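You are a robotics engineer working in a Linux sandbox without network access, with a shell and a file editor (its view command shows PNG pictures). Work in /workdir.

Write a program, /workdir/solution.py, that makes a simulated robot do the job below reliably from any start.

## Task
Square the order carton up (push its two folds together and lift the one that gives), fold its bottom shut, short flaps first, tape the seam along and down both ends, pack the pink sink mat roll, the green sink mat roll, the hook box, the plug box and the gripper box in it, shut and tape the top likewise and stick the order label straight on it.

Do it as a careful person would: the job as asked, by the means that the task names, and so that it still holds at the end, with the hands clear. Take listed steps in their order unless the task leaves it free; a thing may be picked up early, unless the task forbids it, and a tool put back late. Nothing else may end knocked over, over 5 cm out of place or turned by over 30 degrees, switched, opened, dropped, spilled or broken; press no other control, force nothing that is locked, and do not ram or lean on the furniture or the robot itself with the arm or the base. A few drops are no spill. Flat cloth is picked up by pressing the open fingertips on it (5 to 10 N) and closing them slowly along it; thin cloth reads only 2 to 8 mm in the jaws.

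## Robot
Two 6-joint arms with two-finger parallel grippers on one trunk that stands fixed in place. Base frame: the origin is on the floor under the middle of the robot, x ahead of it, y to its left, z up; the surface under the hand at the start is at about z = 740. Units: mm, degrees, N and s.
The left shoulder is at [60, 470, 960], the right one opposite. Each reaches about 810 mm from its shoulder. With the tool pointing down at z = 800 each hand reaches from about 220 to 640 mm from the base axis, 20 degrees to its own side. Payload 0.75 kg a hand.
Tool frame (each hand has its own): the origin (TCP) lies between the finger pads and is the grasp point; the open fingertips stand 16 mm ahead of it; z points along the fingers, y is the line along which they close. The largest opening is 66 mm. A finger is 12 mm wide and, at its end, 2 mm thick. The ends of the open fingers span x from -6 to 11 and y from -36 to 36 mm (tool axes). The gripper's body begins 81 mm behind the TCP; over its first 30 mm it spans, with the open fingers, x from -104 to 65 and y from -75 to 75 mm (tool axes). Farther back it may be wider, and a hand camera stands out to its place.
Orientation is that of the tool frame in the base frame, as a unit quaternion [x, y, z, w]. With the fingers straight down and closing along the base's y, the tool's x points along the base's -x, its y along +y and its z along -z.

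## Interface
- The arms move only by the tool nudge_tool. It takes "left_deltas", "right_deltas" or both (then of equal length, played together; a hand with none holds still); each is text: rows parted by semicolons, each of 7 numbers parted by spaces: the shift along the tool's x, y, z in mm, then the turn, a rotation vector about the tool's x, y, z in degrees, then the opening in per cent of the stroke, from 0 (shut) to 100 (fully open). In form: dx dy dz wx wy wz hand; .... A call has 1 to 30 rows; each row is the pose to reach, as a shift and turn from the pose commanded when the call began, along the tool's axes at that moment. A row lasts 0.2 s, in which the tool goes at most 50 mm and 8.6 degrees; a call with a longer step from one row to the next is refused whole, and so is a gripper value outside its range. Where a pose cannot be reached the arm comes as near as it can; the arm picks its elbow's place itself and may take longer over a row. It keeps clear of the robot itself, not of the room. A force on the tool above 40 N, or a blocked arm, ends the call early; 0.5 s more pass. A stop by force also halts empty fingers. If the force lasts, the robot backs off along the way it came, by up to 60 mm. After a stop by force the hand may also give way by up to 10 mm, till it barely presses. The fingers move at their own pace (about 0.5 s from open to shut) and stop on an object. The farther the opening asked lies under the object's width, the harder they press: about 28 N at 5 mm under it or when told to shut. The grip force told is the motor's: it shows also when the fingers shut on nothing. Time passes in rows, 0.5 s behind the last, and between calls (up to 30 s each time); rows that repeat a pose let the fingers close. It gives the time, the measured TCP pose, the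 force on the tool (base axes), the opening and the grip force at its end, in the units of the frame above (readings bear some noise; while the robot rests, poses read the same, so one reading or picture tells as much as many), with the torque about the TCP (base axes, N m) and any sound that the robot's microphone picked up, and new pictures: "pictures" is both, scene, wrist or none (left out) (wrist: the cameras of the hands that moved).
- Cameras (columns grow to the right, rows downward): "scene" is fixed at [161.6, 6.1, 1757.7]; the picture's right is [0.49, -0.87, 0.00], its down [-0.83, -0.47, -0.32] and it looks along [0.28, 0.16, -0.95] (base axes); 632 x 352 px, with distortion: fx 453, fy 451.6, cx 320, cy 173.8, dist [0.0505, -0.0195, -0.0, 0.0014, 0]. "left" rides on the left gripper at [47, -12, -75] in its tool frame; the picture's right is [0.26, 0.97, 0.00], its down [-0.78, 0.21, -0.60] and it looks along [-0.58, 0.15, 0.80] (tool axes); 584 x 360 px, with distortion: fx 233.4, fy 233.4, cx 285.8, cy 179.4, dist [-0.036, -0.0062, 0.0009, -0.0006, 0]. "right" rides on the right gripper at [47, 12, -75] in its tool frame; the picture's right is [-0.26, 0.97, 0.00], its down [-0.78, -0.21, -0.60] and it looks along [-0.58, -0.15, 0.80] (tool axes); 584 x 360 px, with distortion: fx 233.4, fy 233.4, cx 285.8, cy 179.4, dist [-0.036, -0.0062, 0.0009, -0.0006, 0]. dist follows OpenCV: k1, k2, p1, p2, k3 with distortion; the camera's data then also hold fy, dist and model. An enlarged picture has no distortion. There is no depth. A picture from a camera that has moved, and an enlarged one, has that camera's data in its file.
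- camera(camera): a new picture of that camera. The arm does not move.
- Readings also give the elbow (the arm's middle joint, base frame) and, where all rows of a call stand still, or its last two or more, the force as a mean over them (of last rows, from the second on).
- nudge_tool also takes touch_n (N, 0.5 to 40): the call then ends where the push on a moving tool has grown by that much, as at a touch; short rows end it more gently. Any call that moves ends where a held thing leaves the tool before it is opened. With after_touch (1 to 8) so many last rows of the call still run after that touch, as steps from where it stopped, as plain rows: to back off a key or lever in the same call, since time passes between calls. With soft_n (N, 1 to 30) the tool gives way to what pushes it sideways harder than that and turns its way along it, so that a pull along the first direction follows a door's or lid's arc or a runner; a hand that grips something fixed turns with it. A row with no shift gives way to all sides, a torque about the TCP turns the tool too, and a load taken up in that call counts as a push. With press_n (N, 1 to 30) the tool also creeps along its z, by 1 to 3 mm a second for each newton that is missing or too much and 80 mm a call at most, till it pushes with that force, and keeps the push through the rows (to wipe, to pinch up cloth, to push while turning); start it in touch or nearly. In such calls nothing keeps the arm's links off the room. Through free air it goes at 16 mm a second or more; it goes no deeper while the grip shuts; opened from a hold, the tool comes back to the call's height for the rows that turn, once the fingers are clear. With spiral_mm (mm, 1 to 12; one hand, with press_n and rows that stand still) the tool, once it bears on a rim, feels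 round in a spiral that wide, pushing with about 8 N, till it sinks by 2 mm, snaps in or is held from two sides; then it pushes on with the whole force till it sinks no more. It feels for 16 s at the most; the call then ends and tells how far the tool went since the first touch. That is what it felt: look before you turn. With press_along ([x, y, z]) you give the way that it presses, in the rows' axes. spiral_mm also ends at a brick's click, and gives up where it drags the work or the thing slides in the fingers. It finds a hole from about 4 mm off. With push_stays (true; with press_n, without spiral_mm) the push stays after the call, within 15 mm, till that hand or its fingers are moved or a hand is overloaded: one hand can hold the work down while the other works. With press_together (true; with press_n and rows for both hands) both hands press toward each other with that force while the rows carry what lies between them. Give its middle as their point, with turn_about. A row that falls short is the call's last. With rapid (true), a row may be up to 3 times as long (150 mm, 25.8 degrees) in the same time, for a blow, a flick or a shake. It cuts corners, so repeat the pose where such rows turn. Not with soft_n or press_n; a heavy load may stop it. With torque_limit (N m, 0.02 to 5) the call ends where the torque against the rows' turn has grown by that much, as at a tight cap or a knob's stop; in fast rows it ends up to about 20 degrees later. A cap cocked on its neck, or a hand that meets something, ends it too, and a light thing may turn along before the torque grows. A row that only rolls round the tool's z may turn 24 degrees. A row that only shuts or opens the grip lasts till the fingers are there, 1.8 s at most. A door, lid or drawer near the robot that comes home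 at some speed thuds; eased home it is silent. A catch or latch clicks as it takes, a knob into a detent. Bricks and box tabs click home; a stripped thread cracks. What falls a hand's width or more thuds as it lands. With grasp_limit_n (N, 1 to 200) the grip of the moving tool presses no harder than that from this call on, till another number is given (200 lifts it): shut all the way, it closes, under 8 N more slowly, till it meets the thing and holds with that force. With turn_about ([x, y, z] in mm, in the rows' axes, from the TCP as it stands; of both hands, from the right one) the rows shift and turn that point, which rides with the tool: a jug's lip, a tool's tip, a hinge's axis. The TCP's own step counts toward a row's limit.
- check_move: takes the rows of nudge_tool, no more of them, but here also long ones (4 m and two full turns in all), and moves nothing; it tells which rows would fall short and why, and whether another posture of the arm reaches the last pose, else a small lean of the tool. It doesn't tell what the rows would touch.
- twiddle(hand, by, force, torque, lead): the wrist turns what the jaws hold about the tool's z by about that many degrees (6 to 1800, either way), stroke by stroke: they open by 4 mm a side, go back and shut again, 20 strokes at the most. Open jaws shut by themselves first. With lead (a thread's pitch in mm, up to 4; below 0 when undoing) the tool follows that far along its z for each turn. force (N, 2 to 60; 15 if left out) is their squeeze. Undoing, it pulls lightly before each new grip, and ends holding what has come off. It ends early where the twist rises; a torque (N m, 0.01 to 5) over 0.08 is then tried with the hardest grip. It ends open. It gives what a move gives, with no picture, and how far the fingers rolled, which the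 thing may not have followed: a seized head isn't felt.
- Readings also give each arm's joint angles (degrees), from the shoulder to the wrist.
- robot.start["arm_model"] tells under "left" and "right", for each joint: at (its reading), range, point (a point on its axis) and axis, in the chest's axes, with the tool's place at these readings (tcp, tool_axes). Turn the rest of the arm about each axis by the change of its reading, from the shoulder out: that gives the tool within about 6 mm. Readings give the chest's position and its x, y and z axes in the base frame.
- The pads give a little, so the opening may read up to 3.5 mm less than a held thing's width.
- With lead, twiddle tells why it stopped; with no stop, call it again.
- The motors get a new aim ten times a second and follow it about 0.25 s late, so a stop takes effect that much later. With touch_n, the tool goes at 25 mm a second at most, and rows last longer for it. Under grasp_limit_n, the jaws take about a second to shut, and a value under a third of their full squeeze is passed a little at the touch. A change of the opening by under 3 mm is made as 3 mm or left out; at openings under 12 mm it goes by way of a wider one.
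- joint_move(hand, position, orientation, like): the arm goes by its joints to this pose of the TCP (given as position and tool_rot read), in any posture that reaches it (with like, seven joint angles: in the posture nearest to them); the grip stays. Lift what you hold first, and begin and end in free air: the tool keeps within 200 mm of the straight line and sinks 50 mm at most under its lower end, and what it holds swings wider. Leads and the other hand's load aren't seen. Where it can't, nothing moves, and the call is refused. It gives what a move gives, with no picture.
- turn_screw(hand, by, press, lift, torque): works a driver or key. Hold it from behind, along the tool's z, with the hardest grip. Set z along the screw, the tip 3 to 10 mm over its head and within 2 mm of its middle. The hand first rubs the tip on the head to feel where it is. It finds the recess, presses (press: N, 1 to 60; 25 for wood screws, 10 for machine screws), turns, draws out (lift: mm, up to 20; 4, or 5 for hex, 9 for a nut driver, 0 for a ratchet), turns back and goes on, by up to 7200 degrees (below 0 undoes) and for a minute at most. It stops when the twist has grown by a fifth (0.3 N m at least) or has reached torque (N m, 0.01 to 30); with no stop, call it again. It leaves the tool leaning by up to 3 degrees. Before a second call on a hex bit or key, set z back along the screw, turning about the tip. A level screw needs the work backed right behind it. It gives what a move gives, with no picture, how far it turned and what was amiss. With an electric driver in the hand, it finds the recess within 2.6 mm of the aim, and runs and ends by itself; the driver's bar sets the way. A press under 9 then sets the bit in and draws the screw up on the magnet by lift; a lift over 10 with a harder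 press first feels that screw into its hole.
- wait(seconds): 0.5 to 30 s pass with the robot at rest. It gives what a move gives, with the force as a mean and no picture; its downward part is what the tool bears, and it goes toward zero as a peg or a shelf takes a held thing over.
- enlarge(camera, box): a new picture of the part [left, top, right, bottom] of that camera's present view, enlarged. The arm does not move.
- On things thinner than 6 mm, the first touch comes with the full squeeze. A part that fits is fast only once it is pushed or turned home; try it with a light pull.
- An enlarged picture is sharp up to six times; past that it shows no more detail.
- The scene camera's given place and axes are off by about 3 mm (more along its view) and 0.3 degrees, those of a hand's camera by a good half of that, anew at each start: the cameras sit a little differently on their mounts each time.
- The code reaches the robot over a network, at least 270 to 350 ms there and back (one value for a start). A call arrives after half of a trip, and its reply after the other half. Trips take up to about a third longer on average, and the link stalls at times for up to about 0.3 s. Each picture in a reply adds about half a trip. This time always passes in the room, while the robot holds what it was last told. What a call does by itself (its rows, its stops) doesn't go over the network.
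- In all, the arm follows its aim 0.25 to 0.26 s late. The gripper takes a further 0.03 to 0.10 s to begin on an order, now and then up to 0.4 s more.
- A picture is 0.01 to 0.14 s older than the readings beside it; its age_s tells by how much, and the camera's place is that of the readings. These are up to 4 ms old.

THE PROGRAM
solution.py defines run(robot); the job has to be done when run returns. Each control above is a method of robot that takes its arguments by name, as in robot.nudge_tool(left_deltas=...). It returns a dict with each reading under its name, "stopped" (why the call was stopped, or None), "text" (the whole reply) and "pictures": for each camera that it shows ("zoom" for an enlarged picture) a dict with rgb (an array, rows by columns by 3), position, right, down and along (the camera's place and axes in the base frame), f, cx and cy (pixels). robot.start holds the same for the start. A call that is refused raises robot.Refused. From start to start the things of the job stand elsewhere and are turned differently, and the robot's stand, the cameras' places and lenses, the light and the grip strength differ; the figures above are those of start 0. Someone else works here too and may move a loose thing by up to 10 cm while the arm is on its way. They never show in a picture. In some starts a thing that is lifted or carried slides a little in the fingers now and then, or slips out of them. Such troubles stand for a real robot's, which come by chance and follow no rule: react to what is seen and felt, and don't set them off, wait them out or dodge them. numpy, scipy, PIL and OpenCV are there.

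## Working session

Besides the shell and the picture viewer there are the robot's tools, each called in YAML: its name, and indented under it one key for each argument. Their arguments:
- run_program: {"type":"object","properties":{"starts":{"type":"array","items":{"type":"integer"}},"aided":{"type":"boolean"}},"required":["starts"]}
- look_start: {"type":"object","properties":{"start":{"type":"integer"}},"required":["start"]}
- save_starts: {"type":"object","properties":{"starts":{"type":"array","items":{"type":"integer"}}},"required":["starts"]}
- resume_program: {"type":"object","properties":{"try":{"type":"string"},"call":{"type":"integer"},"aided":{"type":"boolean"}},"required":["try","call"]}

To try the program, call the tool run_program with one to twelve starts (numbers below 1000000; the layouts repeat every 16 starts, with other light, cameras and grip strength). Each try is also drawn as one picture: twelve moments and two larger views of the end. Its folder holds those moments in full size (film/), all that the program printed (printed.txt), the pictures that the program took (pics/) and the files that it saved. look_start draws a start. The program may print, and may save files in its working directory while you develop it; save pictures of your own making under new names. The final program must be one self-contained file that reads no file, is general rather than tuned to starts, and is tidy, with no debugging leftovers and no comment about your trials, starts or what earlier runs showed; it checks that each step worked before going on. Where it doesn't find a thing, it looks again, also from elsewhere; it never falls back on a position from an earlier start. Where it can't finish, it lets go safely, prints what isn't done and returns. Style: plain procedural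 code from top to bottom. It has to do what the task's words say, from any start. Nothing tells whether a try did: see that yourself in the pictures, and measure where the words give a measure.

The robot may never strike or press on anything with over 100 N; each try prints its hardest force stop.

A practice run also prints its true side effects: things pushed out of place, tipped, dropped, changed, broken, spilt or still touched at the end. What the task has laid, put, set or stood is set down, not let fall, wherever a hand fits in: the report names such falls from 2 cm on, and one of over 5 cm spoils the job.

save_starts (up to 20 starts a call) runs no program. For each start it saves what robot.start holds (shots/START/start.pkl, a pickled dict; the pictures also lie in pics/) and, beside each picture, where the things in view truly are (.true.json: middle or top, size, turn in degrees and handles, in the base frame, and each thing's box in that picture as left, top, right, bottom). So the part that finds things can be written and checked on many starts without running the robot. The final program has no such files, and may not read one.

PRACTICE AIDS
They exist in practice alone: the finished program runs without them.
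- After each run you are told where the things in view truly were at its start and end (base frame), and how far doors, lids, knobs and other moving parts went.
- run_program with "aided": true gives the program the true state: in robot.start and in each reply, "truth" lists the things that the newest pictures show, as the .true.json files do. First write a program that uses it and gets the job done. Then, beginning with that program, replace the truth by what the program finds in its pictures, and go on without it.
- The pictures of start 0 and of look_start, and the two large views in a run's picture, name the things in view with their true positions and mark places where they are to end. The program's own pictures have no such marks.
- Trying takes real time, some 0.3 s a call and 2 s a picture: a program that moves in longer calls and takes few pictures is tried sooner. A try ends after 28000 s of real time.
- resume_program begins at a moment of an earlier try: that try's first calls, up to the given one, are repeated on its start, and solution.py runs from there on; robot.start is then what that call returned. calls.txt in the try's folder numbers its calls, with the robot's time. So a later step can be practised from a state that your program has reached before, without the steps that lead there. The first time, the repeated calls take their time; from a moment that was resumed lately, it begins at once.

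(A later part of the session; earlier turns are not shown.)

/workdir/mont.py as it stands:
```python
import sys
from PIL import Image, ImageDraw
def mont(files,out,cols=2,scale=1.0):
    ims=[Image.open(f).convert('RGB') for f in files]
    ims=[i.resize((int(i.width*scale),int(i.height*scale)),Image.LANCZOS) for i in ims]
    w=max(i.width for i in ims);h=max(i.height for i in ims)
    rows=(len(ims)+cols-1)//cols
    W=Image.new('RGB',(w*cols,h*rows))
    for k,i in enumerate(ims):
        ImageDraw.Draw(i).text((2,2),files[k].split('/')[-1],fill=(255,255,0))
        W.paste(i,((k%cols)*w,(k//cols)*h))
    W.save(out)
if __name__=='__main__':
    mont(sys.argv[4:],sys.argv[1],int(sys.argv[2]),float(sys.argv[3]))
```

run_program:
  starts: [0,1,2,3,5,6,7,9]
  aided: true

```text
start 0: the program ran to its end; ended at 1474 s after 784 calls; force stops 0; side effects: order carton back top is still touched; order carton front top is still touched; picture: runs/121_start0/film.png
truly, at the start (base frame, mm): sink mat roll middle [434.0, 317.0, 760.0], turned -169.0 degrees; order carton inside top [395.0, 120.0, 828.0], turned -90.0 degrees; sink mat roll middle [459.0, 410.0, 760.0], turned 176.0 degrees; hook box middle [349.0, -274.0, 757.0], turned 10.0 degrees; plug box middle [463.0, -256.0, 757.0], turned -83.0 degrees; gripper box middle [543.0, -245.0, 755.0], turned 88.0 degrees; order label middle [657.0, 324.0, 815.0], turned -77.0 degrees; order carton left bottom flap middle [350.0, 155.0, 749.0], turned to 0.0 degrees (shut 90.0, open 0.0); order carton back bottom flap middle [346.0, -50.0, 752.0], turned to 0.0 degrees (shut 90.0, open 0.0); order carton left wall middle [440.0, 155.0, 749.0], turned to 2.0 degrees (shut 90.0, open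 0.0); order carton front bottom flap middle [346.0, 120.0, 742.0], turned to 0.0 degrees (shut 90.0, open 0.0); order carton back wall middle [440.0, -50.0, 752.0], turned to 178.0 degrees (shut 90.0, open 0.0); order carton left top flap middle [530.0, 155.0, 749.0], turned to 0.0 degrees (shut 90.0, open 0.0); order carton front top flap middle [534.0, 120.0, 742.0], turned to 0.0 degrees (shut 90.0, open 0.0); order carton back top flap middle [534.0, -50.0, 752.0], turned to 0.0 degrees (shut 90.0, open 0.0); stock tape roll middle [430.0, 530.0, 764.0], turned -90.0 degrees
truly, at the end (base frame, mm): order carton middle [406.0, -95.0, 792.0], turned 174.0 degrees; sink mat roll middle [401.0, -68.0, 768.0], turned 173.0 degrees; order carton inside top [415.0, -9.0, 748.0], turned 174.0 degrees; sink mat roll middle [421.0, 50.0, 768.0], turned 171.0 degrees; hook box middle [478.0, -25.0, 765.0], turned -5.0 degrees; plug box middle [409.0, -4.0, 761.0], turned 174.0 degrees; order label middle [657.0, 324.0, 815.0], turned -77.0 degrees; order carton front top flap middle [410.0, -52.0, 843.0], turned to 90.3 degrees (shut 90.0, open 0.0); order carton back top flap middle [418.0, 35.0, 843.0], turned to 90.3 degrees (shut 90.0, open 0.0); order carton left top flap middle [492.0, -17.0, 839.0], turned to 90.0 degrees (shut 90.0, open 0.0); order carton right top flap middle [336.0, 1.0, 839.0], turned to 90.0 degrees (shut 90.0, open 0.0); order carton back wall middle [423.0, 78.0, 792.0], turned to 90.6 degrees (shut 90.0, open 0.0); order carton front bottom flap middle [410.0, -52.0, 742.0], turned to 90.0 degrees (shut 90.0, open 0.0); order carton left wall middle [535.0, -22.0, 792.0], turned to 89.4 degrees (shut 90.0, open 0.0); order carton back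 bottom flap middle [418.0, 35.0, 742.0], turned to 90.0 degrees (shut 90.0, open 0.0); order carton left bottom flap middle [492.0, -17.0, 745.0], turned to 89.7 degrees (shut 90.0, open 0.0)
truly, parts that move: order carton left bottom flap turns from 90 (shut) to 0 (open) degrees: 0 at the start, 0 to 125.1 on the way, 89.7 at the end; order carton back bottom flap turns from 90 (shut) to 0 (open) degrees: 0 at the start, -108.3 to 90.3 on the way, 90 at the end; order carton left wall turns from 90 (shut) to 0 (open) degrees: 2 at the start, 2 to 135 on the way, 89.4 at the end; order carton front bottom flap turns from 90 (shut) to 0 (open) degrees: 0 at the start, -105.4 to 90.3 on the way, 90 at the end; order carton back wall turns from 90 (shut) to 0 (open) degrees: 178 at the start, 45 to 178 on the way, 90.6 at the end; order carton left top flap turns from 90 (shut) to 0 (open) degrees: 0 at the start, 0 to 125.1 on the way, 90 at the end; order carton front top flap turns from 90 (shut) to 0 (open) degrees: 0 at the start, -107.2 to 90.3 on the way, 90.3 at the end; order carton back top flap turns from 90 (shut) to 0 (open) degrees: 0 at the start, -103.8 to 90.3 on the way, 90.3 at the end
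let go hook box 3 9 985
  lies [80. 45. 35.] [('hook', [406, -127, 757], 17)]
  picked True 46
let go plug box 4 8 1112
  lies [50. 50. 35.] [('plug', [442, -117, 757], -57)]
  picked True 53
let go gripper box 5 11 1240
  lies [70. 40. 30.] [('grip', [382, -277, 755], 26)]
  picked True 39
packed [('sink', [381, -53, 768], 179), ('sink', [389, 66, 768], 177), ('hook', [452, -1, 765], 1), ('plug', [376, 14, 761], -179), ('grip', [313, 14, 776], 1)]
shut

start 1: the program ran to its end; ended at 1176 s after 607 calls; force stops 0; side effects: order hook was dropped, not set down; picture: runs/121_start1/film.png
truly, at the start (base frame, mm): sink mat roll middle [464.0, 300.0, 760.0], turned -169.0 degrees; order carton inside top [351.0, 92.0, 828.0], turned -93.0 degrees; sink mat roll middle [426.0, 419.0, 760.0], turned 2.0 degrees; hook box middle [350.0, -241.0, 757.0], turned -23.0 degrees; plug box middle [447.0, -239.0, 757.0], turned -1.0 degrees; gripper box middle [533.0, -231.0, 755.0], turned 5.0 degrees; order label middle [645.0, 316.0, 815.0], turned -77.0 degrees; order carton back bottom flap middle [294.0, -75.0, 752.0], turned to 0.0 degrees (shut 90.0, open 0.0); order carton back wall middle [388.0, -80.0, 752.0], turned to 178.0 degrees (shut 90.0, open 0.0); order carton back top flap middle [482.0, -84.0, 752.0], turned to 0.0 degrees (shut 90.0, open 0.0); order carton left bottom flap middle [308.0, 129.0, 749.0], turned to 0.0 degrees (shut 90.0, open 0.0); order carton front bottom flap middle [302.0, 94.0, 742.0], turned to 0.0 degrees (shut 90.0, open 0.0); order carton left wall middle [397.0, 125.0, 749.0], turned to 2.0 degrees (shut 90.0, open 0.0); order carton front top flap middle [490.0, 86.0, 742.0], turned to 0.0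 degrees (shut 90.0, open 0.0); order carton left top flap middle [487.0, 121.0, 749.0], turned to 0.0 degrees (shut 90.0, open 0.0); red tape gun middle [454.0, -369.0, 769.0], turned -5.0 degrees
truly, at the end (base frame, mm): order carton middle [374.0, -95.0, 792.0], turned 179.0 degrees; sink mat roll middle [377.0, -70.0, 767.0], turned -180.0 degrees; order carton inside top [376.0, -8.0, 748.0], turned 179.0 degrees; sink mat roll middle [365.0, 55.0, 767.0], turned 0.0 degrees; hook box middle [396.0, -135.0, 757.0], turned -28.0 degrees; plug box middle [444.0, -238.0, 757.0], turned 2.0 degrees; gripper box middle [533.0, -231.0, 755.0], turned 5.0 degrees; order label middle [645.0, 316.0, 815.0], turned -77.0 degrees; order carton front top flap middle [374.0, -108.0, 884.0], turned to -18.6 degrees (shut 90.0, open 0.0); red tape gun middle [462.0, -361.0, 769.0], turned -7.0 degrees; door lever middle [139.0, 672.0, 1021.0], turned to -0.0 degrees (shut 0.0, open 40.0); order carton left top flap middle [497.0, -10.0, 882.0], turned to 0.2 degrees (shut 90.0, open 0.0); order carton right top flap middle [254.0, -5.0, 882.0], turned to 0.0 degrees (shut 90.0, open 0.0); order carton front bottom flap middle [375.0, -51.0, 742.0], turned to 90.1 degrees (shut 90.0, open 0.0); order carton left wall middle [497.0, -10.0, 792.0], turned to 89.4 degrees (shut 90.0, open 0.0); order carton left bottom flap middle [454.0, -10.0, 746.0], turned to 89.8 degrees (shut 90.0, open 0.0)
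truly, parts that move: order carton back bottom flap turns from 90 (shut) to 0 (open) degrees: 0 at the start, -106.4 to 90.3 on the way, 90.1 at the end; order carton back wall turns from 90 (shut) to 0 (open) degrees: 178 at the start, 45 to 178 on the way, 90.6 at the end; order carton back top flap turns from 90 (shut) to 0 (open) degrees: 0 at the start, -19.3 to 1.4 on the way, -14.8 at the end; order carton left bottom flap turns from 90 (shut) to 0 (open) degrees: 0 at the start, 0 to 123.4 on the way, 89.8 at the end; order carton front bottom flap turns from 90 (shut) to 0 (open) degrees: 0 at the start, -109.3 to 90.3 on the way, 90.1 at the end; order carton left wall turns from 90 (shut) to 0 (open) degrees: 2 at the start, 2 to 135 on the way, 89.4 at the end; order carton front top flap turns from 90 (shut) to 0 (open) degrees: 0 at the start, -23.1 to 5.8 on the way, -18.6 at the end; order carton left top flap turns from 90 (shut) to 0 (open) degrees: 0 at the start, 0 to 0.3 on the way, 0.2 at the end
let go green sink mat roll 9 13 943
  picked True 40
let go hook box 3 8 1037
  lies [80. 45. 35.] [('hook', [396, -135, 757], -28)]
Stopped pack the hook box could not be made out from close by [('sink', [377, -70, 767], -180), ('sink', [365, 55, 767], 0), ('hook', [396, -135, 757], -28), ('plug', [444, -238, 757], 2), ('grip', [533, -231, 755], 5)]

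start 2: the program ran to its end; ended at 1408 s after 751 calls; force stops 0; side effects: order carton back top is still touched; order carton front top is still touched; order gripper was dropped, not set down; picture: runs/121_start2/film.png
truly, at the start (base frame, mm): order carton middle [440.0, 120.0, 742.0], turned -90.0 degrees; sink mat roll middle [400.0, 328.0, 760.0], turned 179.0 degrees; order carton inside top [395.0, 120.0, 828.0], turned -90.0 degrees; sink mat roll middle [410.0, 385.0, 760.0], turned 0.0 degrees; hook box middle [345.0, -230.0, 757.0], turned 0.0 degrees; plug box middle [440.0, -230.0, 757.0], turned 0.0 degrees; gripper box middle [518.0, -221.0, 755.0], turned 173.0 degrees; order label middle [620.0, 330.0, 815.0], turned -90.0 degrees; order carton back bottom flap middle [346.0, -50.0, 752.0], turned to 0.0 degrees (shut 90.0, open 0.0); order carton back wall middle [440.0, -50.0, 752.0], turned to 178.0 degrees (shut 90.0, open 0.0); order carton back top flap middle [534.0, -50.0, 752.0], turned to 0.0 degrees (shut 90.0, open 0.0); order carton front bottom flap middle [346.0, 120.0, 742.0], turned to 0.0 degrees (shut 90.0, open 0.0); order carton left bottom flap middle [350.0, 155.0, 749.0], turned to 0.0 degrees (shut 90.0, open 0.0); order carton left wall middle [440.0, 155.0, 749.0], turned to 2.0 degrees (shut 90.0, open 0.0); stock tape roll middle [430.0, 530.0, 764.0], turned -90.0 degrees; label feeder middle [646.0, 330.0, 777.0], turned -90.0 degrees
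truly, at the end (base frame, mm): order carton middle [389.0, -85.0, 793.0], turned 173.0 degrees; sink mat roll middle [393.0, -62.0, 768.0], turned 173.0 degrees; order carton inside top [400.0, 1.0, 748.0], turned 173.0 degrees; sink mat roll middle [409.0, 61.0, 768.0], turned -9.0 degrees; hook box middle [468.0, 7.0, 765.0], turned -9.0 degrees; plug box middle [393.0, 2.0, 761.0], turned -12.0 degrees; order label middle [620.0, 330.0, 815.0], turned -90.0 degrees; order carton front top flap middle [395.0, -42.0, 843.0], turned to 89.9 degrees (shut 90.0, open 0.0); order carton back top flap middle [403.0, 45.0, 843.0], turned to 90.3 degrees (shut 90.0, open 0.0); order carton left top flap middle [477.0, -9.0, 839.0], turned to 90.0 degrees (shut 90.0, open 0.0); order carton right top flap middle [321.0, 11.0, 839.0], turned to 90.0 degrees (shut 90.0, open 0.0); order carton back wall middle [408.0, 87.0, 792.0], turned to 90.6 degrees (shut 90.0, open 0.0); order carton front bottom flap middle [395.0, -42.0, 742.0], turned to 90.0 degrees (shut 90.0, open 0.0); order carton left wall middle [520.0, -13.0, 792.0], turned to 89.4 degrees (shut 90.0, open 0.0); order carton back bottom flap middle [403.0, 44.0, 742.0], turned to 90.0 degrees (shut 90.0, open 0.0); order carton left bottom flap middle [477.0, -9.0, 745.0], turned to 89.7 degrees (shut 90.0, open 0.0)
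truly, parts that move: order carton back bottom flap turns from 90 (shut) to 0 (open) degrees: 0 at the start, -107.1 to 90.3 on the way, 90 at the end; order carton back wall turns from 90 (shut) to 0 (open) degrees: 178 at the start, 45 to 178 on the way, 90.6 at the end; order carton back top flap turns from 90 (shut) to 0 (open) degrees: 0 at the start, -105.9 to 90.3 on the way, 90.3 at the end; order carton front bottom flap turns from 90 (shut) to 0 (open) degrees: 0 at the start, -106.8 to 90.3 on the way, 90 at the end; order carton left bottom flap turns from 90 (shut) to 0 (open) degrees: 0 at the start, 0 to 125.7 on the way, 89.7 at the end; order carton left wall turns from 90 (shut) to 0 (open) degrees: 2 at the start, 2 to 135 on the way, 89.4 at the end; door lever turns from 0 (shut) to 40 (open) degrees: -0 at the start, -0 to -0 on the way, -0 at the end; order carton left top flap turns from 90 (shut) to 0 (open) degrees: 0 at the start, 0 to 109.7 on the way, 90 at the end
let go pink sink mat roll 5 9 880
  picked True 39
let go hook box 4 9 1024
  lies [80. 45. 35.] [('hook', [408, -200, 757], 12)]
  picked True 44
let go plug box 3 8 1142
  lies [50. 50. 35.] [('plug', [433, -135, 757], 43)]
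  picked True 55
let go gripper box 6 11 1263
packed [('sink', [377, -60, 768], -178), ('sink', [379, 63, 768], -2), ('hook', [445, 15, 765], -1), ('plug', [372, 4, 761], -4), ('grip', [435, -30, 789], -179)]
shut

start 3: the program ran to its end; ended at 1615 s after 832 calls; force stops 1, the hardest at 40 N; side effects: order carton back top is still touched; order carton front top is still touched; picture: runs/121_start3/film.png
truly, at the start (base frame, mm): sink mat roll middle [410.0, 310.0, 760.0], turned 0.0 degrees; order carton inside top [395.0, 120.0, 828.0], turned -90.0 degrees; sink mat roll middle [410.0, 385.0, 760.0], turned 0.0 degrees; hook box middle [295.0, -224.0, 757.0], turned 79.0 degrees; plug box middle [440.0, -230.0, 757.0], turned 0.0 degrees; gripper box middle [561.0, -235.0, 755.0], turned -12.0 degrees; order label middle [620.0, 330.0, 815.0], turned -90.0 degrees; order carton back bottom flap middle [346.0, -50.0, 752.0], turned to 0.0 degrees (shut 90.0, open 0.0); order carton left bottom flap middle [350.0, 155.0, 749.0], turned to 0.0 degrees (shut 90.0, open 0.0); order carton front bottom flap middle [346.0, 120.0, 742.0], turned to 0.0 degrees (shut 90.0, open 0.0); order carton back wall middle [440.0, -50.0, 752.0], turned to 178.0 degrees (shut 90.0, open 0.0); order carton left wall middle [440.0, 155.0, 749.0], turned to 2.0 degrees (shut 90.0, open 0.0); order carton left top flap middle [530.0, 155.0, 749.0], turned to 0.0 degrees (shut 90.0, open 0.0); order carton back top flap middle [534.0, -50.0, 752.0], turned to 0.0 degrees (shut 90.0, open 0.0); order carton front top flap middle [534.0, 120.0, 742.0], turned to 0.0 degrees (shut 90.0, open 0.0); red tape gun middle [458.0, -358.0, 769.0], turned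 5.0 degrees
truly, at the end (base frame, mm): order carton middle [401.0, -99.0, 792.0], turned 176.0 degrees; sink mat roll middle [397.0, -76.0, 768.0], turned 176.0 degrees; order carton inside top [407.0, -13.0, 748.0], turned 176.0 degrees; sink mat roll middle [412.0, 47.0, 767.0], turned -8.0 degrees; hook box middle [464.0, -16.0, 765.0], turned -5.0 degrees; plug box middle [386.0, -14.0, 770.0], turned -4.0 degrees; order label middle [620.0, 330.0, 815.0], turned -90.0 degrees; order carton front top flap middle [404.0, -56.0, 843.0], turned to 90.3 degrees (shut 90.0, open 0.0); order carton back top flap middle [409.0, 31.0, 843.0], turned to 90.3 degrees (shut 90.0, open 0.0); order carton left top flap middle [485.0, -19.0, 839.0], turned to 90.0 degrees (shut 90.0, open 0.0); order carton right top flap middle [328.0, -6.0, 839.0], turned to 90.0 degrees (shut 90.0, open 0.0); order carton back wall middle [413.0, 74.0, 792.0], turned to 90.5 degrees (shut 90.0, open 0.0); order carton front bottom flap middle [404.0, -56.0, 742.0], turned to 90.0 degrees (shut 90.0, open 0.0); order carton back bottom flap middle [409.0, 31.0, 742.0], turned to 90.0 degrees (shut 90.0, open 0.0); order carton left wall middle [528.0, -22.0, 792.0], turned to 89.5 degrees (shut 90.0, open 0.0); order carton left bottom flap middle [485.0, -19.0, 745.0], turned to 89.7 degrees (shut 90.0, open 0.0)
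truly, parts that move: order carton back bottom flap turns from 90 (shut) to 0 (open) degrees: 0 at the start, -106 to 90.3 on the way, 90 at the end; order carton left bottom flap turns from 90 (shut) to 0 (open) degrees: 0 at the start, 0 to 125.4 on the way, 89.7 at the end; order carton front bottom flap turns from 90 (shut) to 0 (open) degrees: 0 at the start, -107.3 to 90.3 on the way, 90 at the end; order carton back wall turns from 90 (shut) to 0 (open) degrees: 178 at the start, 45 to 178 on the way, 90.5 at the end; order carton left wall turns from 90 (shut) to 0 (open) degrees: 2 at the start, 2 to 135 on the way, 89.5 at the end; order carton left top flap turns from 90 (shut) to 0 (open) degrees: 0 at the start, 0 to 124.8 on the way, 90 at the end; order carton back top flap turns from 90 (shut) to 0 (open) degrees: 0 at the start, -106.8 to 90.3 on the way, 90.3 at the end; order carton front top flap turns from 90 (shut) to 0 (open) degrees: 0 at the start, -107.7 to 90.3 on the way, 90.3 at the end
let go pink sink mat roll 1 9 895
  picked True 38
let go green sink mat roll 0 12 989
  picked True 39
let go hook box 3 15 1098
  lies [80. 45. 35.] [('hook', [397, -181, 757], 82)]
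  picked True 44
let go plug box 0 6 1226
  lies [50. 50. 35.] [('plug', [436, -228, 757], -1)]
  picked True 49
let go gripper box 13 28 1358
  lies [70. 40. 30.] []
  picked True 42
packed [('sink', [388, -57, 767], -179), ('sink', [391, 66, 768], -3), ('hook', [449, 10, 765], 0), ('plug', [371, 5, 770], 1), ('grip', [313, 5, 762], -178)]
shut

start 5: the program ran to its end; ended at 1572 s after 817 calls; force stops 2, the hardest at 45 N; side effects: order carton back top is still touched; order carton front top is still touched; order gripper was dropped, not set down; picture: runs/121_start5/film.png
truly, at the start (base frame, mm): sink mat roll middle [510.0, 293.0, 760.0], turned -5.0 degrees; order carton inside top [356.0, 105.0, 828.0], turned -85.0 degrees; sink mat roll middle [503.0, 373.0, 760.0], turned 5.0 degrees; hook box middle [347.0, -226.0, 757.0], turned 8.0 degrees; plug box middle [450.0, -229.0, 757.0], turned 22.0 degrees; gripper box middle [541.0, -266.0, 755.0], turned 25.0 degrees; order label middle [687.0, 328.0, 815.0], turned -90.0 degrees; order carton back bottom flap middle [321.0, -68.0, 752.0], turned to 0.0 degrees (shut 90.0, open 0.0); order carton back wall middle [415.0, -60.0, 752.0], turned to 178.0 degrees (shut 90.0, open 0.0); order carton left wall middle [398.0, 144.0, 749.0], turned to 2.0 degrees (shut 90.0, open 0.0); order carton left bottom flap middle [308.0, 136.0, 749.0], turned to 0.0 degrees (shut 90.0, open 0.0); order carton front bottom flap middle [307.0, 101.0, 742.0], turned to 0.0 degrees (shut 90.0, open 0.0); order carton left top flap middle [487.0, 151.0, 749.0], turned to 0.0 degrees (shut 90.0, open 0.0); order carton back top flap middle [508.0, -53.0, 752.0], turned to 0.0 degrees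 (shut 90.0, open 0.0); order carton front top flap middle [494.0, 117.0, 742.0], turned to 0.0 degrees (shut 90.0, open 0.0); stock tape roll middle [430.0, 530.0, 764.0], turned -90.0 degrees
truly, at the end (base frame, mm): order carton middle [395.0, -105.0, 793.0], turned 173.0 degrees; sink mat roll middle [399.0, -78.0, 768.0], turned -7.0 degrees; order carton inside top [405.0, -19.0, 748.0], turned 173.0 degrees; sink mat roll middle [412.0, 39.0, 768.0], turned -9.0 degrees; hook box middle [471.0, -25.0, 765.0], turned -7.0 degrees; plug box middle [400.0, -18.0, 761.0], turned -7.0 degrees; order label middle [687.0, 328.0, 815.0], turned -90.0 degrees; order carton front top flap middle [400.0, -62.0, 843.0], turned to 89.6 degrees (shut 90.0, open 0.0); order carton back top flap middle [407.0, 25.0, 843.0], turned to 90.3 degrees (shut 90.0, open 0.0); order carton left top flap middle [482.0, -28.0, 839.0], turned to 90.0 degrees (shut 90.0, open 0.0); order carton right top flap middle [325.0, -9.0, 839.0], turned to 90.0 degrees (shut 90.0, open 0.0); order carton back wall middle [412.0, 67.0, 792.0], turned to 90.9 degrees (shut 90.0, open 0.0); order carton front bottom flap middle [400.0, -63.0, 742.0], turned to 90.0 degrees (shut 90.0, open 0.0); order carton left wall middle [525.0, -33.0, 792.0], turned to 89.1 degrees (shut 90.0, open 0.0); order carton back bottom flap middle [407.0, 25.0, 742.0], turned to 90.0 degrees (shut 90.0, open 0.0); order carton left bottom flap middle [482.0, -28.0, 745.0], turned to 89.7 degrees (shut 90.0, open 0.0)
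truly, parts that move: order carton back bottom flap turns from 90 (shut) to 0 (open) degrees: 0 at the start, -107.7 to 90.3 on the way, 90 at the end; order carton back wall turns from 90 (shut) to 0 (open) degrees: 178 at the start, 45 to 178 on the way, 90.9 at the end; order carton left wall turns from 90 (shut) to 0 (open) degrees: 2 at the start, 2 to 135 on the way, 89.1 at the end; order carton left bottom flap turns from 90 (shut) to 0 (open) degrees: 0 at the start, 0 to 125 on the way, 89.7 at the end; order carton front bottom flap turns from 90 (shut) to 0 (open) degrees: 0 at the start, -105.6 to 90.3 on the way, 90 at the end; order carton left top flap turns from 90 (shut) to 0 (open) degrees: 0 at the start, 0 to 124 on the way, 90 at the end; order carton back top flap turns from 90 (shut) to 0 (open) degrees: 0 at the start, -106.6 to 90.3 on the way, 90.3 at the end; order carton front top flap turns from 90 (shut) to 0 (open) degrees: 0 at the start, -109.8 to 89.6 on the way, 89.6 at the end
let go hook box 2 9 1006
  lies [80. 45. 35.] [('hook', [374, -152, 757], 3)]
  picked False 0
  lies [80. 45. 35.] [('hook', [374, -152, 757], 3)]
  picked True 45
let go plug box 2 10 1201
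  lies [50. 50. 35.] [('plug', [454, -215, 757], 18)]
  picked True 49
let go gripper box 2 13 1324
  lies [70. 30. 40.] [('grip', [514, -206, 755], 20)]
  picked True 40
packed [('sink', [386, -51, 768], 0), ('sink', [386, 67, 768], -3), ('hook', [452, 11, 765], -1), ('plug', [380, 10, 761], -1), ('grip', [313, -6, 762], 0)]
shut

start 6: the program ran to its end; ended at 1907 s after 949 calls; force stops 1, the hardest at 40 N; side effects: order carton back top is still touched; order carton front top is still touched; picture: runs/121_start6/film.png
truly, at the start (base frame, mm): sink mat roll middle [372.0, 313.0, 760.0], turned -173.0 degrees; order carton inside top [395.0, 120.0, 828.0], turned -90.0 degrees; sink mat roll middle [410.0, 385.0, 760.0], turned 0.0 degrees; hook box middle [345.0, -230.0, 757.0], turned 0.0 degrees; plug box middle [440.0, -230.0, 757.0], turned 0.0 degrees; gripper box middle [530.0, -230.0, 755.0], turned 0.0 degrees; order label middle [620.0, 330.0, 815.0], turned -90.0 degrees; order carton left bottom flap middle [350.0, 155.0, 749.0], turned to 0.0 degrees (shut 90.0, open 0.0); order carton left wall middle [440.0, 155.0, 749.0], turned to 2.0 degrees (shut 90.0, open 0.0); order carton front bottom flap middle [346.0, 120.0, 742.0], turned to 0.0 degrees (shut 90.0, open 0.0); order carton back bottom flap middle [346.0, -50.0, 752.0], turned to 0.0 degrees (shut 90.0, open 0.0); order carton left top flap middle [530.0, 155.0, 749.0], turned to 0.0 degrees (shut 90.0, open 0.0); order carton front top flap middle [534.0, 120.0, 742.0], turned to 0.0 degrees (shut 90.0, open 0.0); order carton back wall middle [440.0, -50.0, 752.0], turned to 178.0 degrees (shut 90.0, open 0.0); label feeder middle [646.0,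 330.0, 777.0], turned -90.0 degrees; order carton back top flap middle [534.0, -50.0, 752.0], turned to 0.0 degrees (shut 90.0, open 0.0)
truly, at the end (base frame, mm): order carton middle [403.0, -99.0, 792.0], turned 177.0 degrees; sink mat roll middle [394.0, -75.0, 768.0], turned 176.0 degrees; order carton inside top [408.0, -13.0, 748.0], turned 177.0 degrees; sink mat roll middle [405.0, 51.0, 768.0], turned -4.0 degrees; hook box middle [476.0, -14.0, 765.0], turned -6.0 degrees; order label middle [620.0, 330.0, 815.0], turned -90.0 degrees; order carton front top flap middle [405.0, -56.0, 843.0], turned to 89.6 degrees (shut 90.0, open 0.0); order carton back top flap middle [408.0, 31.0, 843.0], turned to 90.3 degrees (shut 90.0, open 0.0); order carton left top flap middle [485.0, -18.0, 839.0], turned to 90.0 degrees (shut 90.0, open 0.0); order carton right top flap middle [328.0, -7.0, 839.0], turned to 90.0 degrees (shut 90.0, open 0.0); order carton back wall middle [411.0, 74.0, 792.0], turned to 90.8 degrees (shut 90.0, open 0.0); order carton front bottom flap middle [405.0, -56.0, 742.0], turned to 90.0 degrees (shut 90.0, open 0.0); order carton back bottom flap middle [408.0, 31.0, 742.0], turned to 90.0 degrees (shut 90.0, open 0.0); order carton left wall middle [528.0, -20.0, 792.0], turned to 89.2 degrees (shut 90.0, open 0.0); order carton left bottom flap middle [485.0, -18.0, 745.0], turned to 89.7 degrees (shut 90.0, open 0.0); order carton right bottom flap middle [328.0, -7.0, 745.0], turned to 89.7 degrees (shut 90.0, open 0.0)
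truly, parts that move: order carton left bottom flap turns from 90 (shut) to 0 (open) degrees: 0 at the start, 0 to 124.5 on the way, 89.7 at the end; order carton left wall turns from 90 (shut) to 0 (open) degrees: 2 at the start, 2 to 135 on the way, 89.2 at the end; order carton front bottom flap turns from 90 (shut) to 0 (open) degrees: 0 at the start, -105 to 90.3 on the way, 90 at the end; order carton back bottom flap turns from 90 (shut) to 0 (open) degrees: 0 at the start, -105.4 to 90.3 on the way, 90 at the end; order carton left top flap turns from 90 (shut) to 0 (open) degrees: 0 at the start, 0 to 124.2 on the way, 90 at the end; order carton front top flap turns from 90 (shut) to 0 (open) degrees: 0 at the start, -105.1 to 89.6 on the way, 89.6 at the end; order carton back wall turns from 90 (shut) to 0 (open) degrees: 178 at the start, 45 to 178 on the way, 90.8 at the end; order carton back top flap turns from 90 (shut) to 0 (open) degrees: 0 at the start, -107.3 to 90.3 on the way, 90.3 at the end
let go pink sink mat roll 4 9 1156
  picked True 40
let go green sink mat roll 3 12 1249
  picked True 39
let go hook box 2 9 1342
  lies [80. 45. 35.] [('hook', [377, -164, 757], 15)]
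  picked False 14
  lies [80. 45. 35.] [('hook', [366, -177, 757], 18)]
  picked True 44
let go plug box 1 6 1546
  lies [50. 50. 35.] [('plug', [455, -179, 757], -9)]
  picked True 54
let go gripper box 1 12 1667
  lies [70. 40. 30.] [('grip', [520, -222, 755], -12)]
  picked True 39
packed [('sink', [368, -71, 767], 177), ('sink', [376, 56, 768], -3), ('hook', [447, -7, 765], -6), ('plug', [376, -6, 773], -6), ('grip', [306, -5, 762], -2)]
shut

start 7: the program ran to its end; ended at 1501 s after 787 calls; force stops 0; side effects: order carton back top is still touched; order carton front top is still touched; picture: runs/121_start7/film.png
truly, at the start (base frame, mm): sink mat roll middle [410.0, 310.0, 760.0], turned 0.0 degrees; order carton inside top [395.0, 120.0, 828.0], turned -90.0 degrees; sink mat roll middle [363.0, 403.0, 760.0], turned -174.0 degrees; hook box middle [345.0, -230.0, 757.0], turned 0.0 degrees; plug box middle [440.0, -230.0, 757.0], turned 0.0 degrees; gripper box middle [530.0, -230.0, 755.0], turned 0.0 degrees; order label middle [620.0, 330.0, 815.0], turned -90.0 degrees; order carton left wall middle [440.0, 155.0, 749.0], turned to 2.0 degrees (shut 90.0, open 0.0); order carton left bottom flap middle [350.0, 155.0, 749.0], turned to 0.0 degrees (shut 90.0, open 0.0); order carton left top flap middle [530.0, 155.0, 749.0], turned to 0.0 degrees (shut 90.0, open 0.0); order carton back bottom flap middle [346.0, -50.0, 752.0], turned to 0.0 degrees (shut 90.0, open 0.0); order carton front bottom flap middle [346.0, 120.0, 742.0], turned to 0.0 degrees (shut 90.0, open 0.0); order carton front top flap middle [534.0, 120.0, 742.0], turned to 0.0 degrees (shut 90.0, open 0.0); order carton back wall middle [440.0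, -50.0, 752.0], turned to 178.0 degrees (shut 90.0, open 0.0); label feeder middle [646.0, 330.0, 777.0], turned -90.0 degrees; order carton back top flap middle [534.0, -50.0, 752.0], turned to 0.0 degrees (shut 90.0, open 0.0)
truly, at the end (base frame, mm): order carton middle [393.0, -95.0, 792.0], turned 175.0 degrees; sink mat roll middle [392.0, -67.0, 768.0], turned -5.0 degrees; order carton inside top [401.0, -8.0, 748.0], turned 175.0 degrees; sink mat roll middle [405.0, 43.0, 768.0], turned 174.0 degrees; hook box middle [473.0, -18.0, 770.0], turned -5.0 degrees; plug box middle [393.0, -9.0, 761.0], turned -4.0 degrees; order label middle [620.0, 330.0, 815.0], turned -90.0 degrees; order carton front top flap middle [397.0, -52.0, 843.0], turned to 90.3 degrees (shut 90.0, open 0.0); order carton back top flap middle [403.0, 35.0, 843.0], turned to 90.3 degrees (shut 90.0, open 0.0); order carton left top flap middle [478.0, -16.0, 839.0], turned to 90.0 degrees (shut 90.0, open 0.0); order carton right top flap middle [322.0, -1.0, 839.0], turned to 90.0 degrees (shut 90.0, open 0.0); order carton back wall middle [407.0, 78.0, 792.0], turned to 90.6 degrees (shut 90.0, open 0.0); order carton front bottom flap middle [397.0, -52.0, 742.0], turned to 90.0 degrees (shut 90.0, open 0.0); order carton back bottom flap middle [403.0, 35.0, 742.0], turned to 90.0 degrees (shut 90.0, open 0.0); order carton left wall middle [521.0, -19.0, 792.0], turned to 89.4 degrees (shut 90.0, open 0.0); order carton left bottom flap middle [478.0, -16.0, 745.0], turned to 89.7 degrees (shut 90.0, open 0.0)
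truly, parts that move: order carton left wall turns from 90 (shut) to 0 (open) degrees: 2 at the start, 2 to 135 on the way, 89.4 at the end; order carton left bottom flap turns from 90 (shut) to 0 (open) degrees: 0 at the start, 0 to 125.9 on the way, 89.7 at the end; order carton left top flap turns from 90 (shut) to 0 (open) degrees: 0 at the start, 0 to 122.3 on the way, 90 at the end; order carton back bottom flap turns from 90 (shut) to 0 (open) degrees: 0 at the start, -107.5 to 90.3 on the way, 90 at the end; order carton front bottom flap turns from 90 (shut) to 0 (open) degrees: 0 at the start, -105.8 to 90.3 on the way, 90 at the end; order carton front top flap turns from 90 (shut) to 0 (open) degrees: 0 at the start, -107.4 to 90.3 on the way, 90.3 at the end; order carton back wall turns from 90 (shut) to 0 (open) degrees: 178 at the start, 45 to 178 on the way, 90.6 at the end; order carton back top flap turns from 90 (shut) to 0 (open) degrees: 0 at the start, -107.1 to 90.3 on the way, 90.3 at the end
let go hook box 4 9 1011
  lies [80. 35. 45.] [('hook', [387, -195, 762], 2)]
  picked True 35
let go plug box 1 7 1132
  lies [50. 50. 35.] [('plug', [427, -196, 757], 48)]
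  picked True 49
let go gripper box 4 30 1260
  lies [70. 40. 30.] [('grip', [514, -196, 755], -23)]
  picked True 39
packed [('sink', [377, -54, 768], 0), ('sink', [381, 56, 767], 179), ('hook', [453, 1, 770], -1), ('plug', [374, 4, 761], 1), ('grip', [310, 6, 762], 0)]
shut

start 9: the program ran to its end; ended at 1526 s after 826 calls; force stops 1, the hardest at 40 N; side effects: order carton back top is still touched; order carton front top is still touched; picture: runs/121_start9/film.png
truly, at the start (base frame, mm): sink mat roll middle [410.0, 310.0, 760.0], turned 0.0 degrees; order carton inside top [395.0, 120.0, 828.0], turned -90.0 degrees; sink mat roll middle [410.0, 385.0, 760.0], turned 0.0 degrees; hook box middle [323.0, -220.0, 757.0], turned -175.0 degrees; plug box middle [440.0, -230.0, 757.0], turned 0.0 degrees; gripper box middle [530.0, -230.0, 755.0], turned 0.0 degrees; order label middle [620.0, 330.0, 815.0], turned -90.0 degrees; order carton left bottom flap middle [350.0, 155.0, 749.0], turned to 0.0 degrees (shut 90.0, open 0.0); order carton back bottom flap middle [346.0, -50.0, 752.0], turned to 0.0 degrees (shut 90.0, open 0.0); order carton front bottom flap middle [346.0, 120.0, 742.0], turned to 0.0 degrees (shut 90.0, open 0.0); order carton left wall middle [440.0, 155.0, 749.0], turned to 2.0 degrees (shut 90.0, open 0.0); order carton back wall middle [440.0, -50.0, 752.0], turned to 178.0 degrees (shut 90.0, open 0.0); order carton left top flap middle [530.0, 155.0, 749.0], turned to 0.0 degrees (shut 90.0, open 0.0); order carton front top flap middle [534.0, 120.0, 742.0], turned to 0.0 degrees (shut 90.0, open 0.0); order carton back top flap middle [534.0, -50.0, 752.0], turned to 0.0 degrees (shut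 90.0, open 0.0)
truly, at the end (base frame, mm): order carton middle [401.0, -103.0, 792.0], turned 172.0 degrees; sink mat roll middle [404.0, -77.0, 768.0], turned -8.0 degrees; order carton inside top [413.0, -17.0, 748.0], turned 172.0 degrees; sink mat roll middle [422.0, 37.0, 768.0], turned -9.0 degrees; hook box middle [479.0, -26.0, 765.0], turned -6.0 degrees; plug box middle [408.0, -20.0, 761.0], turned -6.0 degrees; order label middle [620.0, 330.0, 815.0], turned -90.0 degrees; order carton front top flap middle [407.0, -60.0, 843.0], turned to 89.5 degrees (shut 90.0, open 0.0); order carton back top flap middle [418.0, 26.0, 843.0], turned to 90.0 degrees (shut 90.0, open 0.0); order carton left top flap middle [490.0, -28.0, 839.0], turned to 89.7 degrees (shut 90.0, open 0.0); order carton right top flap middle [334.0, -6.0, 839.0], turned to 89.7 degrees (shut 90.0, open 0.0); order carton back wall middle [423.0, 69.0, 792.0], turned to 90.4 degrees (shut 90.0, open 0.0); order carton front bottom flap middle [407.0, -60.0, 742.0], turned to 90.0 degrees (shut 90.0, open 0.0); order carton left wall middle [533.0, -33.0, 792.0], turned to 89.6 degrees (shut 90.0, open 0.0); order carton back bottom flap middle [418.0, 26.0, 742.0], turned to 90.0 degrees (shut 90.0, open 0.0); order carton left bottom flap middle [490.0, -28.0, 745.0], turned to 89.7 degrees (shut 90.0, open 0.0)
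truly, parts that move: order carton left bottom flap turns from 90 (shut) to 0 (open) degrees: 0 at the start, 0 to 125.9 on the way, 89.7 at the end; order carton back bottom flap turns from 90 (shut) to 0 (open) degrees: 0 at the start, -107.6 to 90.3 on the way, 90 at the end; order carton front bottom flap turns from 90 (shut) to 0 (open) degrees: 0 at the start, -105.8 to 90.3 on the way, 90 at the end; order carton left wall turns from 90 (shut) to 0 (open) degrees: 2 at the start, 2 to 135 on the way, 89.6 at the end; order carton back wall turns from 90 (shut) to 0 (open) degrees: 178 at the start, 45 to 178 on the way, 90.4 at the end; order carton left top flap turns from 90 (shut) to 0 (open) degrees: 0 at the start, 0 to 125.8 on the way, 89.7 at the end; order carton front top flap turns from 90 (shut) to 0 (open) degrees: 0 at the start, -108.5 to 89.5 on the way, 89.5 at the end; order carton back top flap turns from 90 (shut) to 0 (open) degrees: 0 at the start, -104.7 to 90.3 on the way, 90 at the end
let go hook box 4 10 960
  lies [80. 45. 35.] [('hook', [390, -185, 757], 115)]
  picked True 44
let go plug box 2 7 1084
  lies [50. 50. 35.] [('plug', [440, -168, 757], 17)]
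  picked True 54
let go gripper box 4 11 1201
  lies [70. 40. 30.] [('grip', [458, -114, 755], 8)]
  picked False 0
  lies [70. 40. 30.] [('grip', [458, -114, 755], 8)]
  picked True 44
packed [('sink', [396, -53, 768], 4), ('sink', [391, 62, 767], 3), ('hook', [459, 12, 765], 6), ('plug', [389, 3, 761], 6), ('grip', [318, 4, 762], 5)]
shut
```

```bash
cd /workdir && python3 mk.py >/dev/null; P=runs/121_start1/pics; ls $P/*.png | sort -t/ -k4 -n | tail -34 | xargs -n1 basename | tr '\n' ' '; F=$(ls $P/*.png | sort -t/ -k4 -n | tail -17 | head -12); python3 mont.py /tmp/m.png 4 0.7 $F; cat /tmp/reg.py; cat dev/off.py | head -50; grep -n "^def view" -A28 dev/see.py
```

```text
573_zoom.png 574_zoom.png 577_right.png 580_right.png 590_right.png 595_zoom.png 596_zoom.png 599_right.png 602_right.png 605_right.png 608_right.png 611_right.png 614_scene.png 615_zoom.png 618_right.png 621_right.png 622_zoom.png 624_right.png 627_zoom.png 630_right.png 633_right.png 634_zoom.png 636_right.png 639_zoom.png 642_right.png 646_right.png 647_zoom.png 649_right.png 652_right.png 653_zoom.png 655_right.png 658_zoom.png 661_right.png 662_scene.png exec(open('/workdir/dev/off.py').read())
RUNS=sorted(os.path.basename(d) for d in glob.glob('/workdir/runs/087_*'))
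def raw(run,file):
    keep=S['errors'],S.get('gains'); S['errors']={'scene':np.zeros(6),'left':np.zeros(12),'right':np.zeros(12)}; S['gains']={k:np.ones(3) for k in S['errors']}
    cam=load(run,file); S['errors'],S['gains']=keep; return cam
def survey_of(run):
    fs=[os.path.basename(f)[:-4] for f in sorted(glob.glob(f'/workdir/runs/{run}/pics/*.png'))]
    return [raw(run,f) for f in fs if not f.startswith('000')][:14]
def gains_of(run):
    sh=survey_of(run); return {n:colour_gains([c for c in sh if c['name']==n]) for n in ('scene','left','right')}
def regain(cam,old,new): return {**cam,'rgb':(cam['rgb']/old[cam['name']]*new[cam['name']]).astype(np.float32)}
import pickle,sys,os,glob,json,time
os.chdir('/tmp')
for f in ('core','see','carton'): exec(compile(open(f'/workdir/dev/{f}.py').read(),f,'exec'))
np.set_printoptions(precision=2,suppress=True,linewidth=200)
S['shoulder']={h:A(60,470*SIDE[h],960) for h in HANDS}
S['errors']={'scene':np.zeros(6),'left':np.zeros(12),'right':np.zeros(12)}
def fake(**p):
    r=S.setdefault('reply',{})
    for h,v in p.items(): r.update({h+'_position':v[0],h+'_tool_rot':Rotation.from_matrix(v[1]).as_quat(),h+'_gripper_width':66})
def draw(cam,solids,sc=1,col=(0,255,0),im=None):
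    if im is None: im=cv2.resize(cam['rgb'],None,fx=sc,fy=sc,interpolation=cv2.INTER_CUBIC)
    for u in outline(cam,solids,edge_points(solids,8))[1]: cv2.circle(im,tuple(int(v) for v in ((u+.5)*sc-.5)*16),12,col,-1,cv2.LINE_AA,4)
    return im
def show(ims,cols=3,name='m'):
    H=max(i.shape[0] for i in ims); W=max(i.shape[1] for i in ims); out=np.zeros((H*-(-len(ims)//cols),W*cols,3),np.uint8)
    for k,i in enumerate(ims): out[k//cols*H:k//cols*H+i.shape[0],k%cols*W:k%cols*W+i.shape[1]]=i
    cv2.imwrite(f'/workdir/pics/{name}.png',out[...,::-1])
for f in ('calib','things','open_up','close','tape','pack','label'): exec(compile(open(f'/workdir/dev/{f}.py').read(),f,'exec'))
def T(*a,**k): pass
def state(run,ck='1'):
    S.update(pickle.load(open(f'/workdir/runs/{run}/ck_{ck}.pkl','rb')))
def load(run,file,width=66):
    j=json.load(open(f'/workdir/runs/{run}/pics/{file}.json')); name=file.split('_')[1].replace('zoom','scene')
    cam={**j,'name':name,'rgb':cv2.imread(f'/workdir/runs/{run}/pics/{file}.png')[...,::-1],**{k:A(j[k]) for k in ('position','right','down','along')}}
    fake(**{h:(A(250,470*SIDE[h]-25,1120),DOWN) for h in HANDS})
    if name in HANDS:
        s=SIDE[name]; M=A([unit([0.26*s,0.97,0]),unit([-.78,.21*s,-.6]),unit([-.58,.15*s,.8])])
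        R=Rotation.from_matrix(A([cam['right'],cam['down'],cam['along']]).T@M).as_matrix(); p=cam['position']-R@A(47,-12*s,-75)
        fake(**{name:(p,R)}); S['reply'][name+'_gripper_width']=width; cam.update(tool=(p,R),sway=sway(name,p,R))
    cam['hiding']=robot_solids(); cam=righted(cam,S['errors'])
    return {**cam,'rgb':(cam['rgb']*S['gains'][name]).astype(np.float32)}
def u8(cam): return {**cam,'rgb':np.clip(cam['rgb'],0,255).astype(np.uint8)}
87:def view(name, *where):
88-    """A picture with its camera's true place, in even colours."""
89-    return balanced(righted(picture(name, *where), S['errors']))
90-
91-
92-def first_hit(cam, pixels, solids):
93-    """For each pixel, the number of the solid that shows there, or -1."""
94-    d = rays(cam, pixels)
95-    nearest, which = np.full(len(d), np.inf), np.full(len(d), -1)
96-    for k, (centre, axes, half) in enumerate(solids):
97-        origin, way = (cam['position'] - centre) @ axes, d @ axes + 1e-12
98-        a, b = (-half - origin) / way, (half - origin) / way
99-        enters = np.minimum(a, b).max(1)
100-        hit = (enters < np.maximum(a, b).min(1)) & (enters > 0) & (enters < nearest)
101-        nearest[hit], which[hit] = enters[hit], k
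102-    return which
103-
104-
105-def in_picture(cam, pixels):
106-    return ((pixels > 4) & (pixels < A(cam['rgb'].shape[1::-1]) - 5)).all(-1)
107-
108-
109-def edge_points(solids, spacing):
110-    """Points along the edges: their solid's number, place and direction in its axes."""
111-    out = []
112-    for k, (_, _, half) in enumerate(solids):
113-        for i in np.flatnonzero(half > 3):
114-            count = int(max(2, 2 * half[i] // spacing))
115-            out += [(k, *(half * np.roll([(2 * t + 1) / count - 1, a, b], i)), *np.eye(3)[i])
```

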